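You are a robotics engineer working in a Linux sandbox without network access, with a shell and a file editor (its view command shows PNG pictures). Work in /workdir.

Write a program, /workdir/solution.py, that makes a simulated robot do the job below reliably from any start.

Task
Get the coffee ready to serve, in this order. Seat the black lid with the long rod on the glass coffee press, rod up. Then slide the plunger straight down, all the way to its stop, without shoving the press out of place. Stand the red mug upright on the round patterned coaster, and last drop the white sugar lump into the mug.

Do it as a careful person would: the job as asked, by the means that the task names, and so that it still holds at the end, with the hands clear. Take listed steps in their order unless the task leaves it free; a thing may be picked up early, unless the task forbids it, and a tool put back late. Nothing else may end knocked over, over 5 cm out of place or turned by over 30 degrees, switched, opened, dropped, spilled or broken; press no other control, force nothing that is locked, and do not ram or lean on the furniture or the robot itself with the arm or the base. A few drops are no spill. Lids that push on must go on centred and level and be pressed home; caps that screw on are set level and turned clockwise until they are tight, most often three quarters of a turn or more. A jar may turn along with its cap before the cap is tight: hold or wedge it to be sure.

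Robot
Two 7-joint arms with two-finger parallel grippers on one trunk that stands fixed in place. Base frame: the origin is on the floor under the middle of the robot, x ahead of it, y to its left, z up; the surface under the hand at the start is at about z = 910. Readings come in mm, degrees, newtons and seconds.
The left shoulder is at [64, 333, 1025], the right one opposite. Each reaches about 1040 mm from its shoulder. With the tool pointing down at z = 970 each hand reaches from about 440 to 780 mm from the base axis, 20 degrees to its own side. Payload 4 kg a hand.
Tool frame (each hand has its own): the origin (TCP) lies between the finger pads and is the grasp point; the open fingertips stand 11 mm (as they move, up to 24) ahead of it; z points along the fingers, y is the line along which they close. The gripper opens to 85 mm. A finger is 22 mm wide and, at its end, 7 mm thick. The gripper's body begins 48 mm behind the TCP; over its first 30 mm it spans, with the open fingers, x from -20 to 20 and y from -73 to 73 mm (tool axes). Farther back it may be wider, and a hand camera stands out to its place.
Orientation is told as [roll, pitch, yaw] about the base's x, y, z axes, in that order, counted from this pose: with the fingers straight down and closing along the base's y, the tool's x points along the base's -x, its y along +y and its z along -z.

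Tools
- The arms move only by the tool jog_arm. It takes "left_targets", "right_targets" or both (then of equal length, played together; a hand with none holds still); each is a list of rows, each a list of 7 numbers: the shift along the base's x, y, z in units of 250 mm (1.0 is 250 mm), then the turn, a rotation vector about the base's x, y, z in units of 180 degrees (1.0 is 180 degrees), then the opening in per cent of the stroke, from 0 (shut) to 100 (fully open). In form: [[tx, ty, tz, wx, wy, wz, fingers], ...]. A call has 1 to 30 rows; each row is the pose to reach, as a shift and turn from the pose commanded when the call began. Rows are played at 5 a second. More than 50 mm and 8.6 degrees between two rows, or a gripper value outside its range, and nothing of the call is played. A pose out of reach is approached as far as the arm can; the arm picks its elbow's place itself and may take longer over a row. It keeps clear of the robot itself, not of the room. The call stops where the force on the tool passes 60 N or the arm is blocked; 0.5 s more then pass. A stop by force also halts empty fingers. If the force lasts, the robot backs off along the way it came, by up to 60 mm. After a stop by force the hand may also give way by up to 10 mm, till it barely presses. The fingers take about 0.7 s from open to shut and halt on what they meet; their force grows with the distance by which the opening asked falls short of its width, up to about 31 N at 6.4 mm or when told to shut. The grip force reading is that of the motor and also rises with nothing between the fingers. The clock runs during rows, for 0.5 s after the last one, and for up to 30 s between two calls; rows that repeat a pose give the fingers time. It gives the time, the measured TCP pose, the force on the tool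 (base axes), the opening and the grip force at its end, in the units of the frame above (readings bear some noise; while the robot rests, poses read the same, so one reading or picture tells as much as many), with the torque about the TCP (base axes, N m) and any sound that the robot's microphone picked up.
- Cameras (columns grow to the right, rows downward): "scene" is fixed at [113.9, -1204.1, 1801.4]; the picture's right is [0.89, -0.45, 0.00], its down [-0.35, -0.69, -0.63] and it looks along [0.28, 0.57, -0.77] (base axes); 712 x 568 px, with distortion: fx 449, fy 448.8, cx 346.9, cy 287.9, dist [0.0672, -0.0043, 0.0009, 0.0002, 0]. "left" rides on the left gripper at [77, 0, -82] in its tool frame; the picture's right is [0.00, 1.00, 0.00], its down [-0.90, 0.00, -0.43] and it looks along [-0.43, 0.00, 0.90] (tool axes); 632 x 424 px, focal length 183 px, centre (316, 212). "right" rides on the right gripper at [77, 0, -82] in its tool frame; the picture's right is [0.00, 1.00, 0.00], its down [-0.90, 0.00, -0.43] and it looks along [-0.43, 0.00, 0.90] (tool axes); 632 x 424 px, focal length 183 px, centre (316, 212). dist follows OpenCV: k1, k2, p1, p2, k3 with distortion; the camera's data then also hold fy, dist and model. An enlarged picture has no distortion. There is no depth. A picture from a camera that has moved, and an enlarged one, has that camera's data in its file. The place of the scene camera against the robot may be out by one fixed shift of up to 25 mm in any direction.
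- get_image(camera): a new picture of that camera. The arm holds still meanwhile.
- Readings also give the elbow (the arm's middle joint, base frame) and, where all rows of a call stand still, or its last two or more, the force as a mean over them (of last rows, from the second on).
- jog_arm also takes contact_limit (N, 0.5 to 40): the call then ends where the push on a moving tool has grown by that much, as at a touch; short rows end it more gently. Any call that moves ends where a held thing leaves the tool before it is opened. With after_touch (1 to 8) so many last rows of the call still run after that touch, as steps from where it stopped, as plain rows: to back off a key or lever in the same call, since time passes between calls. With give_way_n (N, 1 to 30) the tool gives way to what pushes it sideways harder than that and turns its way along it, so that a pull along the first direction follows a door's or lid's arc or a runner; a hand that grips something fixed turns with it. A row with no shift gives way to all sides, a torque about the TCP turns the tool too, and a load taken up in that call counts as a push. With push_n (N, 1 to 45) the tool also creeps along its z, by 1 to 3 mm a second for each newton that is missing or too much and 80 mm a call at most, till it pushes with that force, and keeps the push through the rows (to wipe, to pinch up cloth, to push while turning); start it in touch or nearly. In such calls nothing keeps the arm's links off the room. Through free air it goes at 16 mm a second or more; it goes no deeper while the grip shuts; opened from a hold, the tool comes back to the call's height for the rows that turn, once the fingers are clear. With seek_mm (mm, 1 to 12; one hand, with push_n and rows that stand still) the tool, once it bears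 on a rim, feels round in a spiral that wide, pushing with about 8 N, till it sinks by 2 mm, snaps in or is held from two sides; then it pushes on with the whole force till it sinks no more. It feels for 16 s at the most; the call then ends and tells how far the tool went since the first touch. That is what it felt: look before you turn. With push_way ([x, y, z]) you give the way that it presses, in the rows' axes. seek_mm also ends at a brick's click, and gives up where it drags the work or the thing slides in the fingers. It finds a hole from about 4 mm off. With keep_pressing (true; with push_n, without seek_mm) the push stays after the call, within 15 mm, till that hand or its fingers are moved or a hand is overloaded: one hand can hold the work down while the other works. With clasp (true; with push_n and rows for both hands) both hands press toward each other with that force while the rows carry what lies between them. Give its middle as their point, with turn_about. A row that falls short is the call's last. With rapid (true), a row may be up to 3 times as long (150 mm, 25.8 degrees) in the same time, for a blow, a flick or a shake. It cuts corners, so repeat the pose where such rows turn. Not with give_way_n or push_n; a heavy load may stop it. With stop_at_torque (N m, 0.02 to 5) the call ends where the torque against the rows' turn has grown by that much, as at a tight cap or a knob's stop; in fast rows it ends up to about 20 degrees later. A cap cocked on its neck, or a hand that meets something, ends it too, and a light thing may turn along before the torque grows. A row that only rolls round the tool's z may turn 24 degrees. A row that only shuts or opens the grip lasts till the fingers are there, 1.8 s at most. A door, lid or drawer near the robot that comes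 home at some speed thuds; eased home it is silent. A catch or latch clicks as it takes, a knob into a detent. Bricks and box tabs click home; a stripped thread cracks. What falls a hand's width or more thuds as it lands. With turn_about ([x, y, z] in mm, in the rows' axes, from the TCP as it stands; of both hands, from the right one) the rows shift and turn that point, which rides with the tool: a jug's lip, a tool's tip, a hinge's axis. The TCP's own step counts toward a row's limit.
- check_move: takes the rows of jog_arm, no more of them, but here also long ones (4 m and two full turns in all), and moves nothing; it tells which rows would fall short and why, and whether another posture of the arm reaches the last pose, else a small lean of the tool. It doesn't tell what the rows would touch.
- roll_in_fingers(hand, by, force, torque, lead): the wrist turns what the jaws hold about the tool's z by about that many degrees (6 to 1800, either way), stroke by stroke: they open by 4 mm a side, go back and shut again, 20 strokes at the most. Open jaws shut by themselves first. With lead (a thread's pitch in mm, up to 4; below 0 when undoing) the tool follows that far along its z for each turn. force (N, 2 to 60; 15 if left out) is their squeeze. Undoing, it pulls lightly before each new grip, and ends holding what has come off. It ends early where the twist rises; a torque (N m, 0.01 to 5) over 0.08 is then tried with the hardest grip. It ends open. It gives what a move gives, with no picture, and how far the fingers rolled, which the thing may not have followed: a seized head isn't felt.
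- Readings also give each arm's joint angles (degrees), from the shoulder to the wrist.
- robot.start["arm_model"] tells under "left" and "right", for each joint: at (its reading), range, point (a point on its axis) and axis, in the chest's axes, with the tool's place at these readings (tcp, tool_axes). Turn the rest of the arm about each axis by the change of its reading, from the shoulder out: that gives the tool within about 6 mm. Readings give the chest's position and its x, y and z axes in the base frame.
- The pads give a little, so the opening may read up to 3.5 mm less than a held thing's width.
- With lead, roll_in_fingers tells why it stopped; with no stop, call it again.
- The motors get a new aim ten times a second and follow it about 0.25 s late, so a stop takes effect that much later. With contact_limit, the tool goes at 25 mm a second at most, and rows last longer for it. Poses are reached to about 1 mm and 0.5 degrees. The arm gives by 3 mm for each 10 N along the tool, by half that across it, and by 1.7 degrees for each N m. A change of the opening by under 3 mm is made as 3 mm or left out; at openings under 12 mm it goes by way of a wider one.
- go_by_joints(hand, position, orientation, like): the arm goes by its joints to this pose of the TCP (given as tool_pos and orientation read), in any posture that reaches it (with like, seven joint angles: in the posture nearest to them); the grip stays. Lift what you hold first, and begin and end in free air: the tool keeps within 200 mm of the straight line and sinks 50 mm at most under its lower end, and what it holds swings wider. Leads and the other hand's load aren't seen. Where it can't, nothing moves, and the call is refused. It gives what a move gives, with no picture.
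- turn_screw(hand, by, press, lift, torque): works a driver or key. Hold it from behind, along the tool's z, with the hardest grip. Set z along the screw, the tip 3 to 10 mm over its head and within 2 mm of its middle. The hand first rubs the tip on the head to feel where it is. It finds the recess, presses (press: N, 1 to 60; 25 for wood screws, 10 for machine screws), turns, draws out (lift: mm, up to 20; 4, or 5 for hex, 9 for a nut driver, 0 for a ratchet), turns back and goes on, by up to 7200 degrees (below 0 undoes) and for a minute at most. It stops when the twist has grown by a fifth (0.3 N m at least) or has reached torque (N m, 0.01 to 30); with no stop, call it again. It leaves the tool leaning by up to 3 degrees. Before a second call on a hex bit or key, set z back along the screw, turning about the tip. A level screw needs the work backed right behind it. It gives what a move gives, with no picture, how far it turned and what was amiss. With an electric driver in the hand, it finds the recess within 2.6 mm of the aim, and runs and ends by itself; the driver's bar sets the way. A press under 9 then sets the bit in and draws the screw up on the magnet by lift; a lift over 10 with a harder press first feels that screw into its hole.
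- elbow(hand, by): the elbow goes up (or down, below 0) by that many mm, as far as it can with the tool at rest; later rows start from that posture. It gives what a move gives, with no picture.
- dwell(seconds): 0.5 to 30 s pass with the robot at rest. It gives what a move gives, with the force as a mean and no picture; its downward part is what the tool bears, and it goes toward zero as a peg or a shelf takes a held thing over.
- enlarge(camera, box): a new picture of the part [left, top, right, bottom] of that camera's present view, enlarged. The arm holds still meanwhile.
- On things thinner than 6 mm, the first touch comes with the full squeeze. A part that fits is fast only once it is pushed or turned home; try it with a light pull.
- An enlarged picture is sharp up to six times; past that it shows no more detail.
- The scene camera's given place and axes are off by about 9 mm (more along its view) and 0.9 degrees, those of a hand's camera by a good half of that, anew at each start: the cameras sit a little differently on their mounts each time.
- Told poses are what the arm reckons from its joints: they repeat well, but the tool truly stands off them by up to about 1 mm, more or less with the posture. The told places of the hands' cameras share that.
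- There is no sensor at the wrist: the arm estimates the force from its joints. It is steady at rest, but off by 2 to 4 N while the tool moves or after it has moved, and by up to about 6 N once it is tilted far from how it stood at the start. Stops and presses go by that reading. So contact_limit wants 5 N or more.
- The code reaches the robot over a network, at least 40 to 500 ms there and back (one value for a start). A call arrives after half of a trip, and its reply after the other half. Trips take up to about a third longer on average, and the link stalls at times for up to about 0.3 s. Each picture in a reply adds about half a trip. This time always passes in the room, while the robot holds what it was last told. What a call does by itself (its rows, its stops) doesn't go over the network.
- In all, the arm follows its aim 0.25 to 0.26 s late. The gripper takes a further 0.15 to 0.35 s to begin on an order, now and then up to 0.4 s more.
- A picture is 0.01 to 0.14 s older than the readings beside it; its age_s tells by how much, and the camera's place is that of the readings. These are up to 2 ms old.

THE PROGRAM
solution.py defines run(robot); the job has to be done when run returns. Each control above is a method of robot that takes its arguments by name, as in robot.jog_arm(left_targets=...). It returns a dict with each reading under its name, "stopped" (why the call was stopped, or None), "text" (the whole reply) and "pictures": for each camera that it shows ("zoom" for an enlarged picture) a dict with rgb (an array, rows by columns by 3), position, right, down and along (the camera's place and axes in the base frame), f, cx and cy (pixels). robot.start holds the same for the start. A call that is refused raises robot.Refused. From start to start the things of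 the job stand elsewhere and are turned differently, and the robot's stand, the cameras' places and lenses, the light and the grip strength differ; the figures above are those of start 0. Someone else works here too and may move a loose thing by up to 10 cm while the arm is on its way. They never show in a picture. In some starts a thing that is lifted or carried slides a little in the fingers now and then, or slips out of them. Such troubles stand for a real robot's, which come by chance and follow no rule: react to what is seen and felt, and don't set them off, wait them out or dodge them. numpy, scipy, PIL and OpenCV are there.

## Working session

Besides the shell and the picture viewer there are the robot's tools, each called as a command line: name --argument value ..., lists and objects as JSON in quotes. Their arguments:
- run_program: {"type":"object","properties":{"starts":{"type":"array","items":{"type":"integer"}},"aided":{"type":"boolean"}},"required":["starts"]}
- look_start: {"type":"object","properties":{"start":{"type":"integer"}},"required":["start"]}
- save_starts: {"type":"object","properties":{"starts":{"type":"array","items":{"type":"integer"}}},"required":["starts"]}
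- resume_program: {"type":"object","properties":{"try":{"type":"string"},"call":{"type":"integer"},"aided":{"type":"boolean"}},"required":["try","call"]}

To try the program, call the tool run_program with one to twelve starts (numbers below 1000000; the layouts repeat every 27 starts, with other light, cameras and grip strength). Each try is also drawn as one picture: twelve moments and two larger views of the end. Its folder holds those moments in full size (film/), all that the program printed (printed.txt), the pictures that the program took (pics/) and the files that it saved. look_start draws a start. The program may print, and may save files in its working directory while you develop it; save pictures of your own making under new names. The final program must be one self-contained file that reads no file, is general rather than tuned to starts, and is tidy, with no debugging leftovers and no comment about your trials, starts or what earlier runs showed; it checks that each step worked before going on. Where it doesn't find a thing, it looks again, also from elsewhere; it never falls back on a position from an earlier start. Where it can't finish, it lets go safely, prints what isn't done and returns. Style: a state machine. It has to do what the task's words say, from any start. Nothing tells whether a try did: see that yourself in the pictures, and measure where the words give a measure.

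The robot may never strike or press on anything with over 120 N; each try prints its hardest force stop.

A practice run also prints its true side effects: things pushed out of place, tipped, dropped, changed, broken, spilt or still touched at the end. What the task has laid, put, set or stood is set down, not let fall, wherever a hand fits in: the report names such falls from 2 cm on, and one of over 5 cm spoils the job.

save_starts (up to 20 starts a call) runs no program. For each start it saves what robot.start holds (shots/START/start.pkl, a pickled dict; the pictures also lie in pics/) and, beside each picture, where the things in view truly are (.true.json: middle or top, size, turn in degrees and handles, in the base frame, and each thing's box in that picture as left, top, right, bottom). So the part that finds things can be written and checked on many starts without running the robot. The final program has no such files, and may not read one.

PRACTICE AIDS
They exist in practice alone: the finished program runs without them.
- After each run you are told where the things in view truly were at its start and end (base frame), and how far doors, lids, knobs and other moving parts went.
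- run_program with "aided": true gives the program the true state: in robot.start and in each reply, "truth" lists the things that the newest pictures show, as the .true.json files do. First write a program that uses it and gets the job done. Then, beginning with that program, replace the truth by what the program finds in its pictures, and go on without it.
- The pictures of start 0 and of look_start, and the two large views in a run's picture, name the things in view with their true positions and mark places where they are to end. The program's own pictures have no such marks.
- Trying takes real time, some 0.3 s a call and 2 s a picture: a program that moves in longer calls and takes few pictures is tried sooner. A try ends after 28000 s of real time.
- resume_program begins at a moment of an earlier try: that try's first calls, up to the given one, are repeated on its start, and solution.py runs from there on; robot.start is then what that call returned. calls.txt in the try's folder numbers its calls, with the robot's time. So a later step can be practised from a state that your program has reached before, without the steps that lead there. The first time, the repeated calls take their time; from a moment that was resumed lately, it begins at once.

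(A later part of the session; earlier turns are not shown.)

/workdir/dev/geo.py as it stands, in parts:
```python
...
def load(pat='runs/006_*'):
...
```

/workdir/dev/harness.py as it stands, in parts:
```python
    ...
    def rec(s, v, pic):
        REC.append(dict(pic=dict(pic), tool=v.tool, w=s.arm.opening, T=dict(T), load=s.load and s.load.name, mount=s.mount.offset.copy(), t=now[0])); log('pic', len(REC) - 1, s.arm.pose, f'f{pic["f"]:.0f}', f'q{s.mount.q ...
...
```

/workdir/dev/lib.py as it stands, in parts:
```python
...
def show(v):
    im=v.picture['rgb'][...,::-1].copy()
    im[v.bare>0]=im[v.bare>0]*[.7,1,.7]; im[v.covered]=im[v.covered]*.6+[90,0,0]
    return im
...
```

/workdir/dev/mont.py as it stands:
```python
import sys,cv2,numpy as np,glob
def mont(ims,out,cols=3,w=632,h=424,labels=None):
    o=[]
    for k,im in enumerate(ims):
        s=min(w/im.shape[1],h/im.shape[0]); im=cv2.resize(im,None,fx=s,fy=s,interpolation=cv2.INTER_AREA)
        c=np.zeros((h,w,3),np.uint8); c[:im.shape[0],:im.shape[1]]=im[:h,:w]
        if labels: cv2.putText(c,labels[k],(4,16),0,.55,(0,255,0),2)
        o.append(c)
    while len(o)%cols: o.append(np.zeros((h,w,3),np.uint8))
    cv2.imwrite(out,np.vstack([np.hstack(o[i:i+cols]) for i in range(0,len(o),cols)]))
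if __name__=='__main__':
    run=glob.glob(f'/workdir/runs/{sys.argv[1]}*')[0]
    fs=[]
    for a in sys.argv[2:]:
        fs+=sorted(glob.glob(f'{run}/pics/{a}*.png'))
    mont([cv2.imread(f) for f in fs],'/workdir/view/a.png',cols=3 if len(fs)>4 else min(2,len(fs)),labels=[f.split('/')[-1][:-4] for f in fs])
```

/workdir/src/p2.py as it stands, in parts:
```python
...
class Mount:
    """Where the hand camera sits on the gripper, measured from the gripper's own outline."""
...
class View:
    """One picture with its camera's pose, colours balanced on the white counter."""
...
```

```bash
cd /workdir; head -70 runs/008_start0/log.txt | cut -c1-330; cat >> dev/lib.py <<'E'
def recs(run):
    d=pickle.load(open(glob.glob(f'runs/{run}*')[0]+'/rec.pkl','rb')); m=Mount()
    if d['rec']: m.offset=d['rec'][-1]['mount']; m.quality=1
    for r in d['rec']: r['pic']['rgb']=cv2.imdecode(r['pic']['rgb'],1)
    d['view']=lambda i:View(d['rec'][i]['pic'],m,d['rec'][i]['tool'],d['rec'][i]['w']); d['mount']=m
    return d
def roomimg(h,air,corner,T=None):
    x=np.where(np.isfinite(h),np.clip((h-910)/460,0,1),1); im=cv2.applyColorMap((x*255).astype('u1'),cv2.COLORMAP_JET); im[~np.isfinite(h)]=0; im[air]=im[air]//3+150
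    im=cv2.resize(im,None,fx=4,fy=4,interpolation=0)
    for k in('lid','mug','press','coaster','sugar'):
        if T and k in T: p=((T[k][:2]-corner)/10*4+2).astype(int); cv2.circle(im,(p[1],p[0]),4 if k=='sugar' else 18,(255,255,255),1)
    im=im[400:]; im=im[:,:560] if corner[1]<-1150 else im[:,320:720]
    return np.ascontiguousarray(im[::-1,::-1])
E
python3 - <<'E'
import sys; sys.path.insert(0,'dev')
from lib import *
d=recs('008'); ims=[show(d['view'](i)) for i in range(7)]+[roomimg(*d['room'],d['rec'][0]['T'])]
mont(ims,'view/a.png',cols=4,w=480,h=380)
E
```

```text
0 == get_ready
0 pic 0 [ 264.2 -376.3 1252.8  180.     0. ] f183 q0.97
4     jog [ 264.2 -376.3 1252.8] F [-0.  0. -0.] w 85.1 q [ -70  -14  -35   77   -9  115 -148]  
7     jog [ 252.8 -686.  1225. ] F [-1.  2. -0.] w 85.1 q [ -77   16  -24   55    7  109 -174]  
16     go_ [ 252.7 -685.7 1224.8] F [-2.  1. -0.] w 85.1 q [-60  -5   1  84   0  76   0]  
18     jog [ 252.7 -685.7 1224.9] F [-2.  1. -0.] w 85.1 q [-60  -5   1  84   0  76   0]  
18 pic 1 [ 252.7 -685.7 1224.9  -62.    25.1] f183 q0.94
20     jog [ 252.5 -685.1 1225.4] F [-2. -0. -1.] w 85.1 q [-60 -18   1 104   0  49   0]  
20 pic 2 [ 252.5 -685.1 1225.4  -61.5   44.8] f183 q0.98
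20 route [ 252.5 -685.1 1225.4  -61.5   44.8] [ 406.1 -774.3 1203.6  -52.2   25. ]
23     jog [ 329.7 -730.2 1214.2] F [-2. -0. -1.] w 85.1 q [-57  -1  -1  87   1  59  -2]  
24     jog [ 406.  -773.9 1203.5] F [-2. -0. -0.] w 85.1 q [-54  17  -2  62   1  76   0]  
26     jog [ 405.4 -774.9 1203.5] F [-1.  0. -1.] w 85.1 q [-54  17  -2  62   1  76   0]  
27     jog [ 406.2 -774.2 1204.2] F [-3.  0. -2.] w 85.1 q [-54  17  -2  63   1  75   0]  
27 pic 3 [ 406.2 -774.2 1204.2  -51.9   25.3] f183 q0.98
27 route [ 406.2 -774.2 1204.2  -51.9   25.3] [ 403.9 -553.1 1203.6  -32.9   25. ]
30     jog [ 405.4 -663.3 1203.5] F [-1. -1.  0.] w 85.1 q [-49   5  -5  78   0  72   2]  
31     jog [ 403.4 -553.1 1203.7] F [-2. -0.  0.] w 85.1 q [-44  -4  -9  87  -2  72   2]  
33     go_ [ 403.5 -553.3 1203.7] F [-2. -1.  0.] w 85.1 q [-33  -4   0  87   0  72   0]  
34     jog [ 404.6 -553.  1203.5] F [-3. -1.  1.] w 85.1 q [-33  -4   0  87   0  72   0]  
34 pic 4 [ 404.6 -553.  1203.5  -32.9   25. ] f183 q0.99
34 route [ 404.6 -553.  1203.5  -32.9   25. ] [ 393.1 -341.2 1199.1   -1.5   35. ]
37     jog [ 398.1 -446.2 1201.3] F [-1. -1. -0.] w 85.1 q [-27 -15  -4  98  -4  67   6]  
39     jog [ 393.2 -341.8 1199.1] F [-1. -2.  2.] w 85.1 q [-19 -22  -8 105 -10  62  11]  
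40     go_ [ 393.2 -340.7 1199.2] F [-3.  0. -2.] w 85.1 q [ -2 -22   1 105   0  62   1]  
42     jog [ 392.5 -341.7 1198.8] F [-3.  0. -1.] w 85.1 q [ -2 -22   0 105   0  62   1]  
43     jog [ 393.2 -340.8 1198.9] F [-4.  0. -1.] w 85.1 q [ -2 -22   1 105   0  62   1]  
43 pic 5 [ 393.2 -340.8 1198.9   -1.4   35.1] f183 q1.00
43 leads {'lid': [([362.0, -643.0], 2), ([510.0, -296.0], 378)], 'press': [([514.0, -294.0], 2), ([771.0, -567.0], 376)], 'mug': [([456.0, -889.0], 2)], 'coaster': [([325.0, -996.0], 1)], 'sugar': [([306.0, -745.0], 1), ([827.0, -632.0], 532), ([470.0, -341.0], 435)]}
43 == pick_lid
43 route [ 393.2 -340.8 1198.9   -1.4   35.1] [ 325.2 -604.1 1121.3  -46.1   15. ]
48     jog [ 359.6 -473.5 1159.9] F [-1.  1.  0.] w 85.1 q [-11 -16  10 104   4  67  -3]  
50     go_ [ 358.9 -472.4 1160. ] F [-1.  0.  1.] w 85.1 q [-25 -16   1 104  -1  67   2]  
52     jog [ 325.7 -603.9 1120.9] F [-2.  1. -0.] w 85.1 q [-34  -2  12  96   0  71   0]  
53     go_ [ 325.5 -603.8 1121.2] F [-2.  0. -0.] w 85.1 q [-33  -2  12  96   0  71   0]  
54     jog [ 325.  -604.9 1121.3] F [-2.  1.  0.] w 85.1 q [-33  -2  12  96   1  70   0]  
54 pic 6 [ 325.  -604.9 1121.3  -45.7   15. ] f183 q1.00
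54 measure lid True [ 360.3 -643.7  910. ] err [ 0.3 -0.7]
54 route [ 325.  -604.9 1121.3  -45.7   15. ] [ 398.2 -303.9 1149.1    5.    35. ]
57     jog [ 349.  -503.6 1131.1] F [-1. -1.  0.] w 85.1 q [-26 -13   4 106   0  65   2]  
59     jog [ 373.7 -404.5 1140. ] F [-2. -1.  0.] w 85.1 q [-19 -19  -2 111  -3  60   6]  
61     jog [ 398.4 -303.8 1148.3] F [-2. -0. -1.] w 85.1 q [-10 -21  -7 114  -9  53  11]  
62     go_ [ 398.5 -304.2 1148.5] F [-2. -0.  0.] w 85.1 q [  5 -21   1 114   0  52   1]  
64     jog [ 397.7 -303.5 1149.5] F [-2.  0.  0.] w 85.1 q [  5 -21   1 114   0  52   1]  
64 pic 7 [ 397.7 -303.5 1149.5    4.8   35. ] f183 q1.00
64 pic 8 [ 397.7 -303.5 1149.5    4.8   35. ] f534 q1.00
64 measure press True [ 517.2 -291.3  910. ] err [2.4 0.9]
64 route [ 397.7 -303.5 1149.5    4.8   35. ] [ 482.  -294.6 1153.6    5.2   25. ]
69     jog [ 482.7 -294.3 1153.1] F [-4.  0. -1.] w 85.1 q [ 5 -3  1 95 -1 63  2]  
70     jog [ 481.8 -295.1 1154.3] F [-3.  0. -1.] w 85.1 q [ 5 -3  1 95  0 63  1]  
71     jog [ 481.8 -294.6 1153.7] F [-2.  2.  0.] w 85.1 q [ 6 -3  1 95  0 63  0]  
71 pic 9 [ 481.8 -294.6 1153.7    4.8   25. ] f183 q1.00
71 measure press False [ 517.2 -291.3  910. ] err None
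71 route [ 481.8 -294.6 1153.7    4.8   25. ] [ 493.6 -446.1 1199.1  -14.8   35. ]
74     jog [ 493.6 -446.2 1199. ] F [-3.  1.  0.] w 85.1 q [-4 -6 10 94  2 57 -1]  
76     go_ [ 493.6 -446.  1199. ] F [-2. -0.  0.] w 85.1 q [-10  -6   4  94   0  57   0]  
77     jog [ 493.5 -446.  1199.1] F [-3. -0.  2.] w 85.1 q [-10  -6   4  94   0  57   0]  
77 pic 10 [ 493.5 -446.  1199.1  -15.1   35. ] f183 q1.00
77 route [ 493.5 -446.  1199.1  -15.1   35. ] [ 477.8 -658.4 1203.6  -38.2   25. ]
80     jog [ 485.4 -553.1 1201.2] F [-2.  0.  1.] w 85.1 q [-17   1  12  85  -2  64   3]  
81     go_ [ 485.4 -552.6 1201.5] F [-2.  0.  1.] w 85.1 q [-17   1  12  85  -2  64   2]  
83     jog [ 477.7 -658.5 1203.4] F [-2.  1. -1.] w 85.1 q [-25  13  18  69  -6  75   4]  
84     go_ [ 477.5 -658.5 1203.7] F [-3.  0.  0.] w 85.1 q [-35  12   4  69  -1  74   1]  
85     jog [ 477.4 -658.4 1203.6] F [-2.  0. -1.] w 85.1 q [-35  12   4  69  -2  74   1]  
85 pic 11 [ 477.4 -658.4 1203.6  -38.3   25.2] f183 q1.00
85 route [ 477.4 -658.4 1203.6  -38.3   25.2] [ 491.9 -897.2 1199.1  -52.8   35. ]
88     jog [ 485.2 -777.8 1201.1] F [-2.  0.  0.] w 85.1 q [-44  21   5  60  -3  69   3]  
90     jog [ 491.6 -897.2 1199.3] F [-2. -0.  0.] w 85.1 q [-50  33   8  43  -6  69   2]  
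92     jog [ 491.9 -897.  1199.1] F [-3. -0. -0.] w 85.1 q [-50  33   8  43  -6  69   2]  
92 pic 12 [ 491.9 -897.  1199.1  -52.9   34.9] f183 q1.00
```

View /workdir/view/a.png

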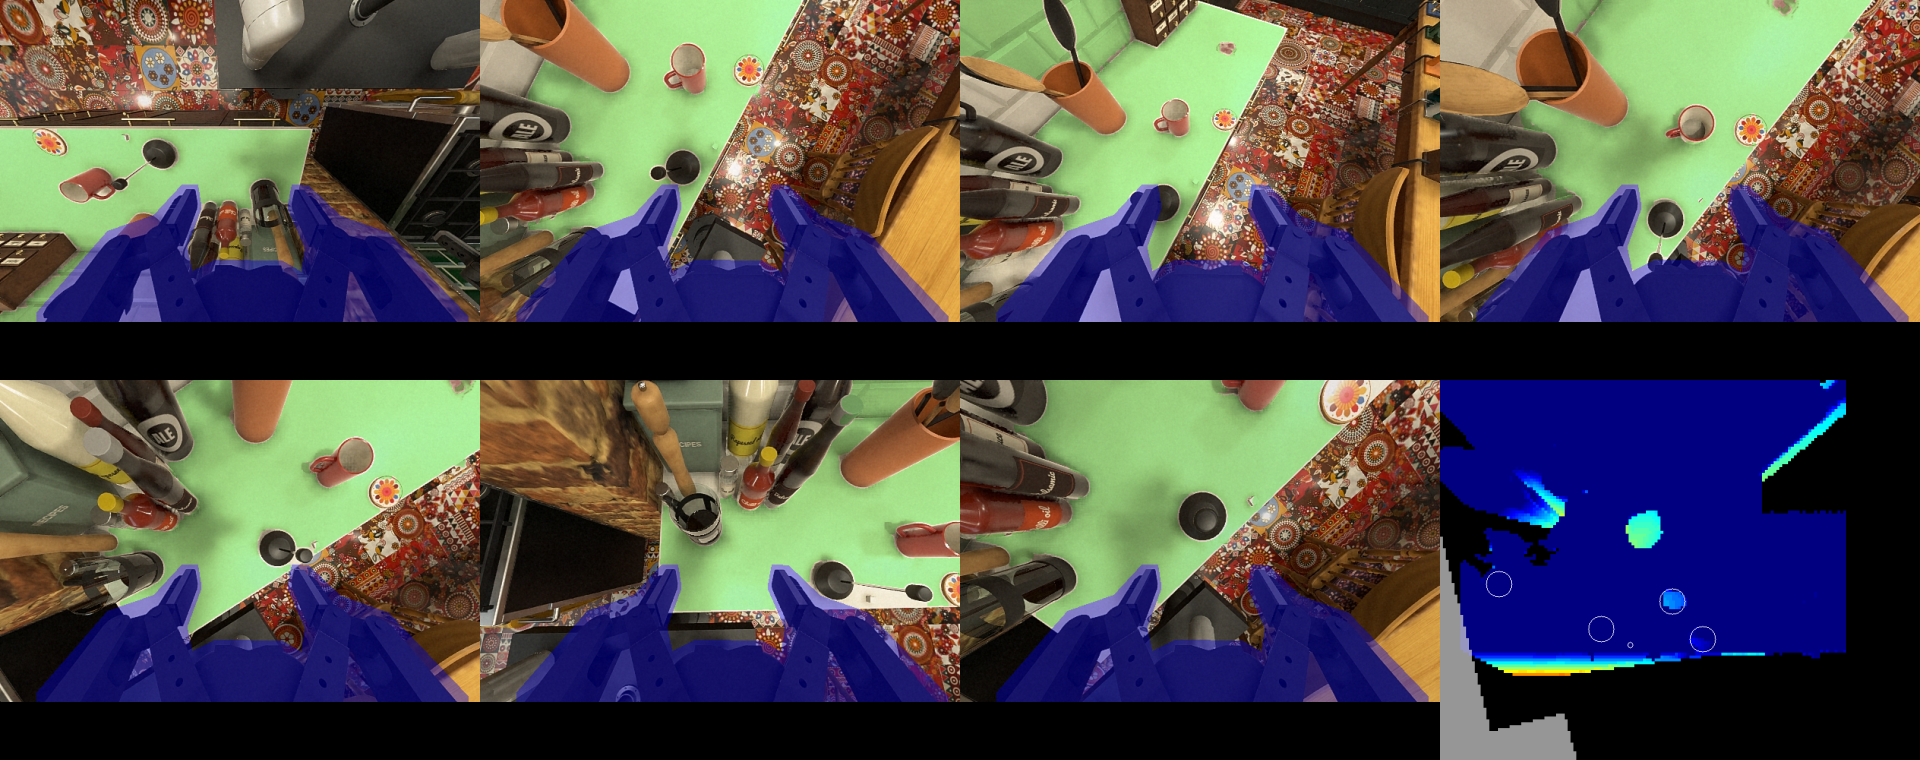

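```bash
cd /workdir && cat src/p1.py src/p2.py
```

```text
"""Get the coffee ready: lid on the press, plunger down, mug on the coaster, sugar in the mug.

Lengths are in mm, angles in degrees and forces in N, in the robot's base frame.
"""
from collections import namedtuple
from itertools import product

import cv2
import numpy as np
from scipy import ndimage
from scipy.optimize import least_squares
from scipy.spatial.transform import Rotation

UP = np.array([0.0, 0.0, 1.0])
COUNTER = 910.0

# Sizes of the things. Heights count from each thing's own base.
LID_RADIUS, LID_BRIM, LID_SKIRT = 49.5, 17.0, 12.0
KNOB_WIDTH, KNOB_MIDDLE, KNOB_TOP, PLUNGER_TRAVEL = 23.5, 179.0, 187.0, 130.0
PRESS_RADIUS, PRESS_HEIGHT = 45.3, 165.0
MUG_RADIUS, MUG_BORE, MUG_HEIGHT, HANDLE_REACH = 40.0, 36.4, 90.0, 79.0
COASTER_RADIUS, COASTER_HEIGHT = 46.0, 6.0
SUGAR_WIDTH, SUGAR_HEIGHT = 16.0, 12.0

# The arm and the gripper.
UPPER_ARM, FOREARM, HAND = 420.8, 314.3, 309.5
STROKE = 85.0


# ------------------------------------------------------------------ geometry

def unit(angle):
    """Level unit vectors for the given bearings."""
    a = np.radians(angle)
    return np.stack([np.cos(a), np.sin(a), np.zeros_like(a)], -1)


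def bearing(vector):
    return np.degrees(np.arctan2(vector[..., 1], vector[..., 0]))


def wrap(angle, period=360.0):
    return (angle + period / 2) % period - period / 2


def at_height(point, z):
    return np.array([point[0], point[1], z], float)


def apart(a, b):
    """Level distance between two places."""
    return float(np.hypot(a[0] - b[0], a[1] - b[1]))


def turn(rotation_vector):
    return Rotation.from_rotvec(rotation_vector, degrees=True).as_matrix()


def tool_axes(heading, tilt):
    """Fingers leaning from straight down toward `heading`, jaws level, camera on top."""
    tilt = np.radians(tilt)[..., None]
    x = unit(heading) * np.cos(tilt) + UP * np.sin(tilt)
    z = unit(heading) * np.sin(tilt) - UP * np.cos(tilt)
    return np.stack([x, np.cross(z, x), z], -1)


def pose_of(place, heading, tilt):
    """A pose is [x, y, z, heading, tilt] of the tool."""
    return np.array([*place, heading, tilt], float)


def raised(pose, by):
    return pose + np.array([0, 0, by, 0, 0])


FINGERS_DOWN = tool_axes(180.0, 0.0)


class Setback(Exception):
    """A step did not work out; the message tells what was seen or felt."""


# ------------------------------------------------------------------ pictures

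def sample(image, uv):
    """Image values at pixel coordinates; NaN outside the picture."""
    uv = np.float32(uv - 0.5)
    return cv2.remap(image, uv[..., 0], uv[..., 1], cv2.INTER_LINEAR,
                     borderMode=cv2.BORDER_CONSTANT, borderValue=(np.nan,) * 3)


def rising_edges(image, uv, normals, reach):
    """The steepest rise within `reach` pixels along each normal: its place and its size."""
    steps = np.arange(-reach - 1.5, reach + 1.51, 0.5)
    profile = sample(image, uv[:, None] + steps[:, None] * normals[:, None])
    rise = np.nan_to_num(profile[:, 4:] - profile[:, :-4])
    rows, best = np.arange(len(uv)), rise[:, 1:-1].argmax(1) + 1
    before, peak, after = rise[rows, best - 1], rise[rows, best], rise[rows, best + 1]
    shift = np.clip(0.5 * (before - after) / np.minimum(before - 2 * peak + after, -1e-6), -1, 1)
    return uv + (steps[best + 2] + 0.5 * shift)[:, None] * normals, peak


def ramp(value, low, high):
    return np.clip((value - low) / (high - low), 0, 1)


class Mount:
    """Where the hand camera sits on the gripper, measured from the gripper's own outline."""

    ORIGIN = np.array([77.0, 0.0, -81.5])
    AXES = turn([0, -25.5, 0]) @ np.array([[0.0, -1, 0], [1, 0, 0], [0, 0, 1]])
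    # Straight edges of one half of the open gripper, in the tool frame.
    EDGES = np.array([[[11.81, -72.66, -54.53], [12.34, -73.67, -42.06]],
                      [[10.10, -48.52, 9.43], [10.04, -43.53, 9.19]],
                      [[7.50, -42.52, 10.57], [-8.50, -42.64, 10.45]],
                      [[-11.17, -43.10, 5.30], [-11.37, -43.13, -22.70]],
                      [[9.76, -13.03, -48.02], [9.58, -7.93, -47.97]],
                      [[9.85, -5.19, -48.83], [9.95, -0.17, -50.17]]])

    def __init__(self):
        self.offset = np.zeros(6)
        self.brightest = 0.0
        self.quality = 0.0

    def pose(self, offset=None):
        offset = self.offset if offset is None else offset
        return self.ORIGIN + offset[:3], self.AXES @ turn(offset[3:])

    def project(self, picture, points, offset=None):
        origin, axes = self.pose(offset)
        local = (points - origin) @ axes
        return [picture["cx"], picture["cy"]] + picture["f"] * local[..., :2] / local[..., 2:]

    def calibrate(self, picture):
        """Refit with one more picture of the open gripper. The dark fingers stay where they
        are while the background changes, so the brightest of all pictures shows them best."""
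        self.brightest = np.maximum(self.brightest, np.float32(picture["rgb"]).mean(2) / 255)
        ends = np.concatenate([self.EDGES, self.EDGES[:, ::-1] * [1, -1, 1]])
        points = np.linspace(ends[:, 0], ends[:, 1], 8, axis=1)

        def outline(offset):
            uv = self.project(picture, points, offset)
            along = uv[:, -1] - uv[:, 0]
            normals = along[:, ::-1] * [1, -1] / np.linalg.norm(along, axis=1, keepdims=True)
            return uv.reshape(-1, 2), np.repeat(normals, 8, 0)

        def misfit(offset):
            uv, normals = outline(offset)
            gaps = ((found - uv) * normals).sum(1) * (rise > 0.06)
            return np.r_[gaps / 0.3, offset[:3] / 5, offset[3:] / 0.5]

        shifts = np.array(list(product(np.arange(-15, 15.1, 1.25), repeat=3)))
        uv = self.project(picture, points.reshape(-1, 3) - shifts[:, None], np.zeros(6))
        step = 2.5 * outline(np.zeros(6))[1]
        contrast = sample(self.brightest, uv + step) - sample(self.brightest, uv - step)
        best = np.nan_to_num(contrast).clip(-0.2, 0.2).sum(1).argmax()
        self.offset = np.r_[shifts[best], 0, 0, 0]
        for reach in (5, 3, 2, 1.5):
            found, rise = rising_edges(self.brightest, *outline(self.offset), reach)
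            fit = least_squares(misfit, self.offset, loss="cauchy", f_scale=reach)
            self.offset = fit.x
        self.quality = np.mean((rise > 0.06) & (np.abs(fit.fun[:-6]) < 2))
        if self.quality < 0.5:
            self.offset = np.zeros(6)

    def hidden(self, picture, opening):
        """Mask of the pixels that the gripper covers."""
        half = np.array([[14, -73, -66], [14, -75, -35], [14, -56, -24], [11, -52, 11],
                         [11, -42, 11], [-11, -42, 11], [-11, -42, -26], [-13, -33, -42],
                         [10, -15, -47]], float)
        half[1:8] += np.array([0, 0.5, 0.15]) * (STROKE - opening)
        uv = self.project(picture, np.concatenate([half, half[::-1] * [1, -1, 1]]))
        mask = np.zeros(picture["rgb"].shape[:2], np.uint8)
        cv2.fillPoly(mask, [np.int32(np.concatenate([uv, uv[[-1, 0]] + [0, 2000]]))], 1)
        return cv2.dilate(mask, np.ones((7, 7), np.uint8)) > 0


class View:
    """One picture with its camera's pose, colours balanced on the white counter."""

    def __init__(self, picture, mount=None, tool=None, opening=STROKE):
        self.picture, self.mount, self.tool = picture, mount, tool
        self.f, self.centre = picture["f"], np.array([picture["cx"], picture["cy"]])
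        rgb = np.float32(picture["rgb"]) / 255
        if np.any(picture.get("dist", 0)):
            lens = np.array([[self.f, 0, self.centre[0]], [0, self.f, self.centre[1]], [0, 0, 1]])
            given = lens.copy()
            given[1, 1] = picture.get("fy", self.f)
            rgb = cv2.undistort(rgb, given, np.array(picture["dist"], float), None, lens)
        self.covered = mount.hidden(picture, opening) if mount else np.zeros(rgb.shape[:2], bool)

        soft = cv2.GaussianBlur(rgb, (0, 0), 1.2)
        grey = soft.mean(2)
        slope = np.hypot(*np.gradient(grey)) / (grey + 0.05)
        plain = (cv2.blur(slope, (9, 9)) < 0.015) & (soft.min(2) > 0.6 * soft.max(2))
        plain &= grey > 0.6 * np.percentile(grey, 97)
        white = np.median(soft[plain] if plain.any() else soft.reshape(-1, 3), 0)
        r, g, b = np.moveaxis(rgb / white, 2, 0)
        self.light = (r + g + b) / 3
        self.red = (r - g) / (r + 0.1)
        self.yellow = (g - b) / (r + 0.1)

        glare = soft.min(2) > 0.8
        soft /= white
        bare = (soft.mean(2) > 0.45) & (glare | (soft.min(2) > 0.8 * soft.max(2))) & (slope < 0.07)
        bare = cv2.morphologyEx(np.uint8(bare & ~self.covered), cv2.MORPH_OPEN, np.ones((5, 5)))
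        labels = ndimage.label(bare)[0]
        areas = np.bincount(labels.ravel(), plain.ravel()) * (np.arange(labels.max() + 1) > 0)
        self.bare = np.float32(areas[labels] > 0.15 * areas.max())

    def pose(self):
        if self.mount is None:
            axes = np.column_stack([self.picture[k] for k in ("right", "down", "along")])
            return np.array(self.picture["position"], float), axes
        (place, axes), (origin, camera) = self.tool, self.mount.pose()
        return place + axes @ origin, axes @ camera

    def project(self, points):
        origin, axes = self.pose()
        local = (points - origin) @ axes
        return self.centre + self.f * local[..., :2] / np.maximum(local[..., 2:], 1e-2)

    def on_plane(self, uv, z):
        origin, axes = self.pose()
        rays = np.insert((uv - self.centre) / self.f, 2, 1.0, -1) @ axes.T
        return origin + rays * (z - origin[2]) / rays[..., 2:]

    def plan(self, image, grid, z):
        """An image as it lies on the level plane z, over a grid; NaN where it is not seen."""
        seen = np.where(self.covered, np.nan, image).astype(np.float32)
        return sample(seen, self.project(grid.points(z)))


class Grid:
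    """Square cells around a place; the first index runs along x, the second along y."""

    def __init__(self, middle, half, cell):
        self.cell = cell
        self.corner = np.array(middle[:2], float) - half
        steps = np.arange(0, 2 * half + cell / 2, cell)
        self.xy = self.corner + np.stack(np.meshgrid(steps, steps, indexing="ij"), -1)

    def points(self, z):
        return np.insert(self.xy, 2, z, -1)

    def distance(self, place):
        return np.linalg.norm(self.xy - place[:2], axis=-1)

    def ring_mean(self, plan, inner, outer):
        """Mean of a plan over a ring around each cell; NaN where most of the ring is unseen."""
        radius = Grid((0, 0), np.ceil(outer / self.cell) * self.cell, self.cell).distance([0, 0])
        kernel = np.float32((radius >= inner) & (radius <= outer))
        total, share = (cv2.filter2D(np.float32(layer), -1, kernel / kernel.sum(),
                                     borderType=cv2.BORDER_CONSTANT)
                        for layer in (np.nan_to_num(plan), np.isfinite(plan)))
        return np.where(share > 0.55, total / np.maximum(share, 0.1), np.nan)
```

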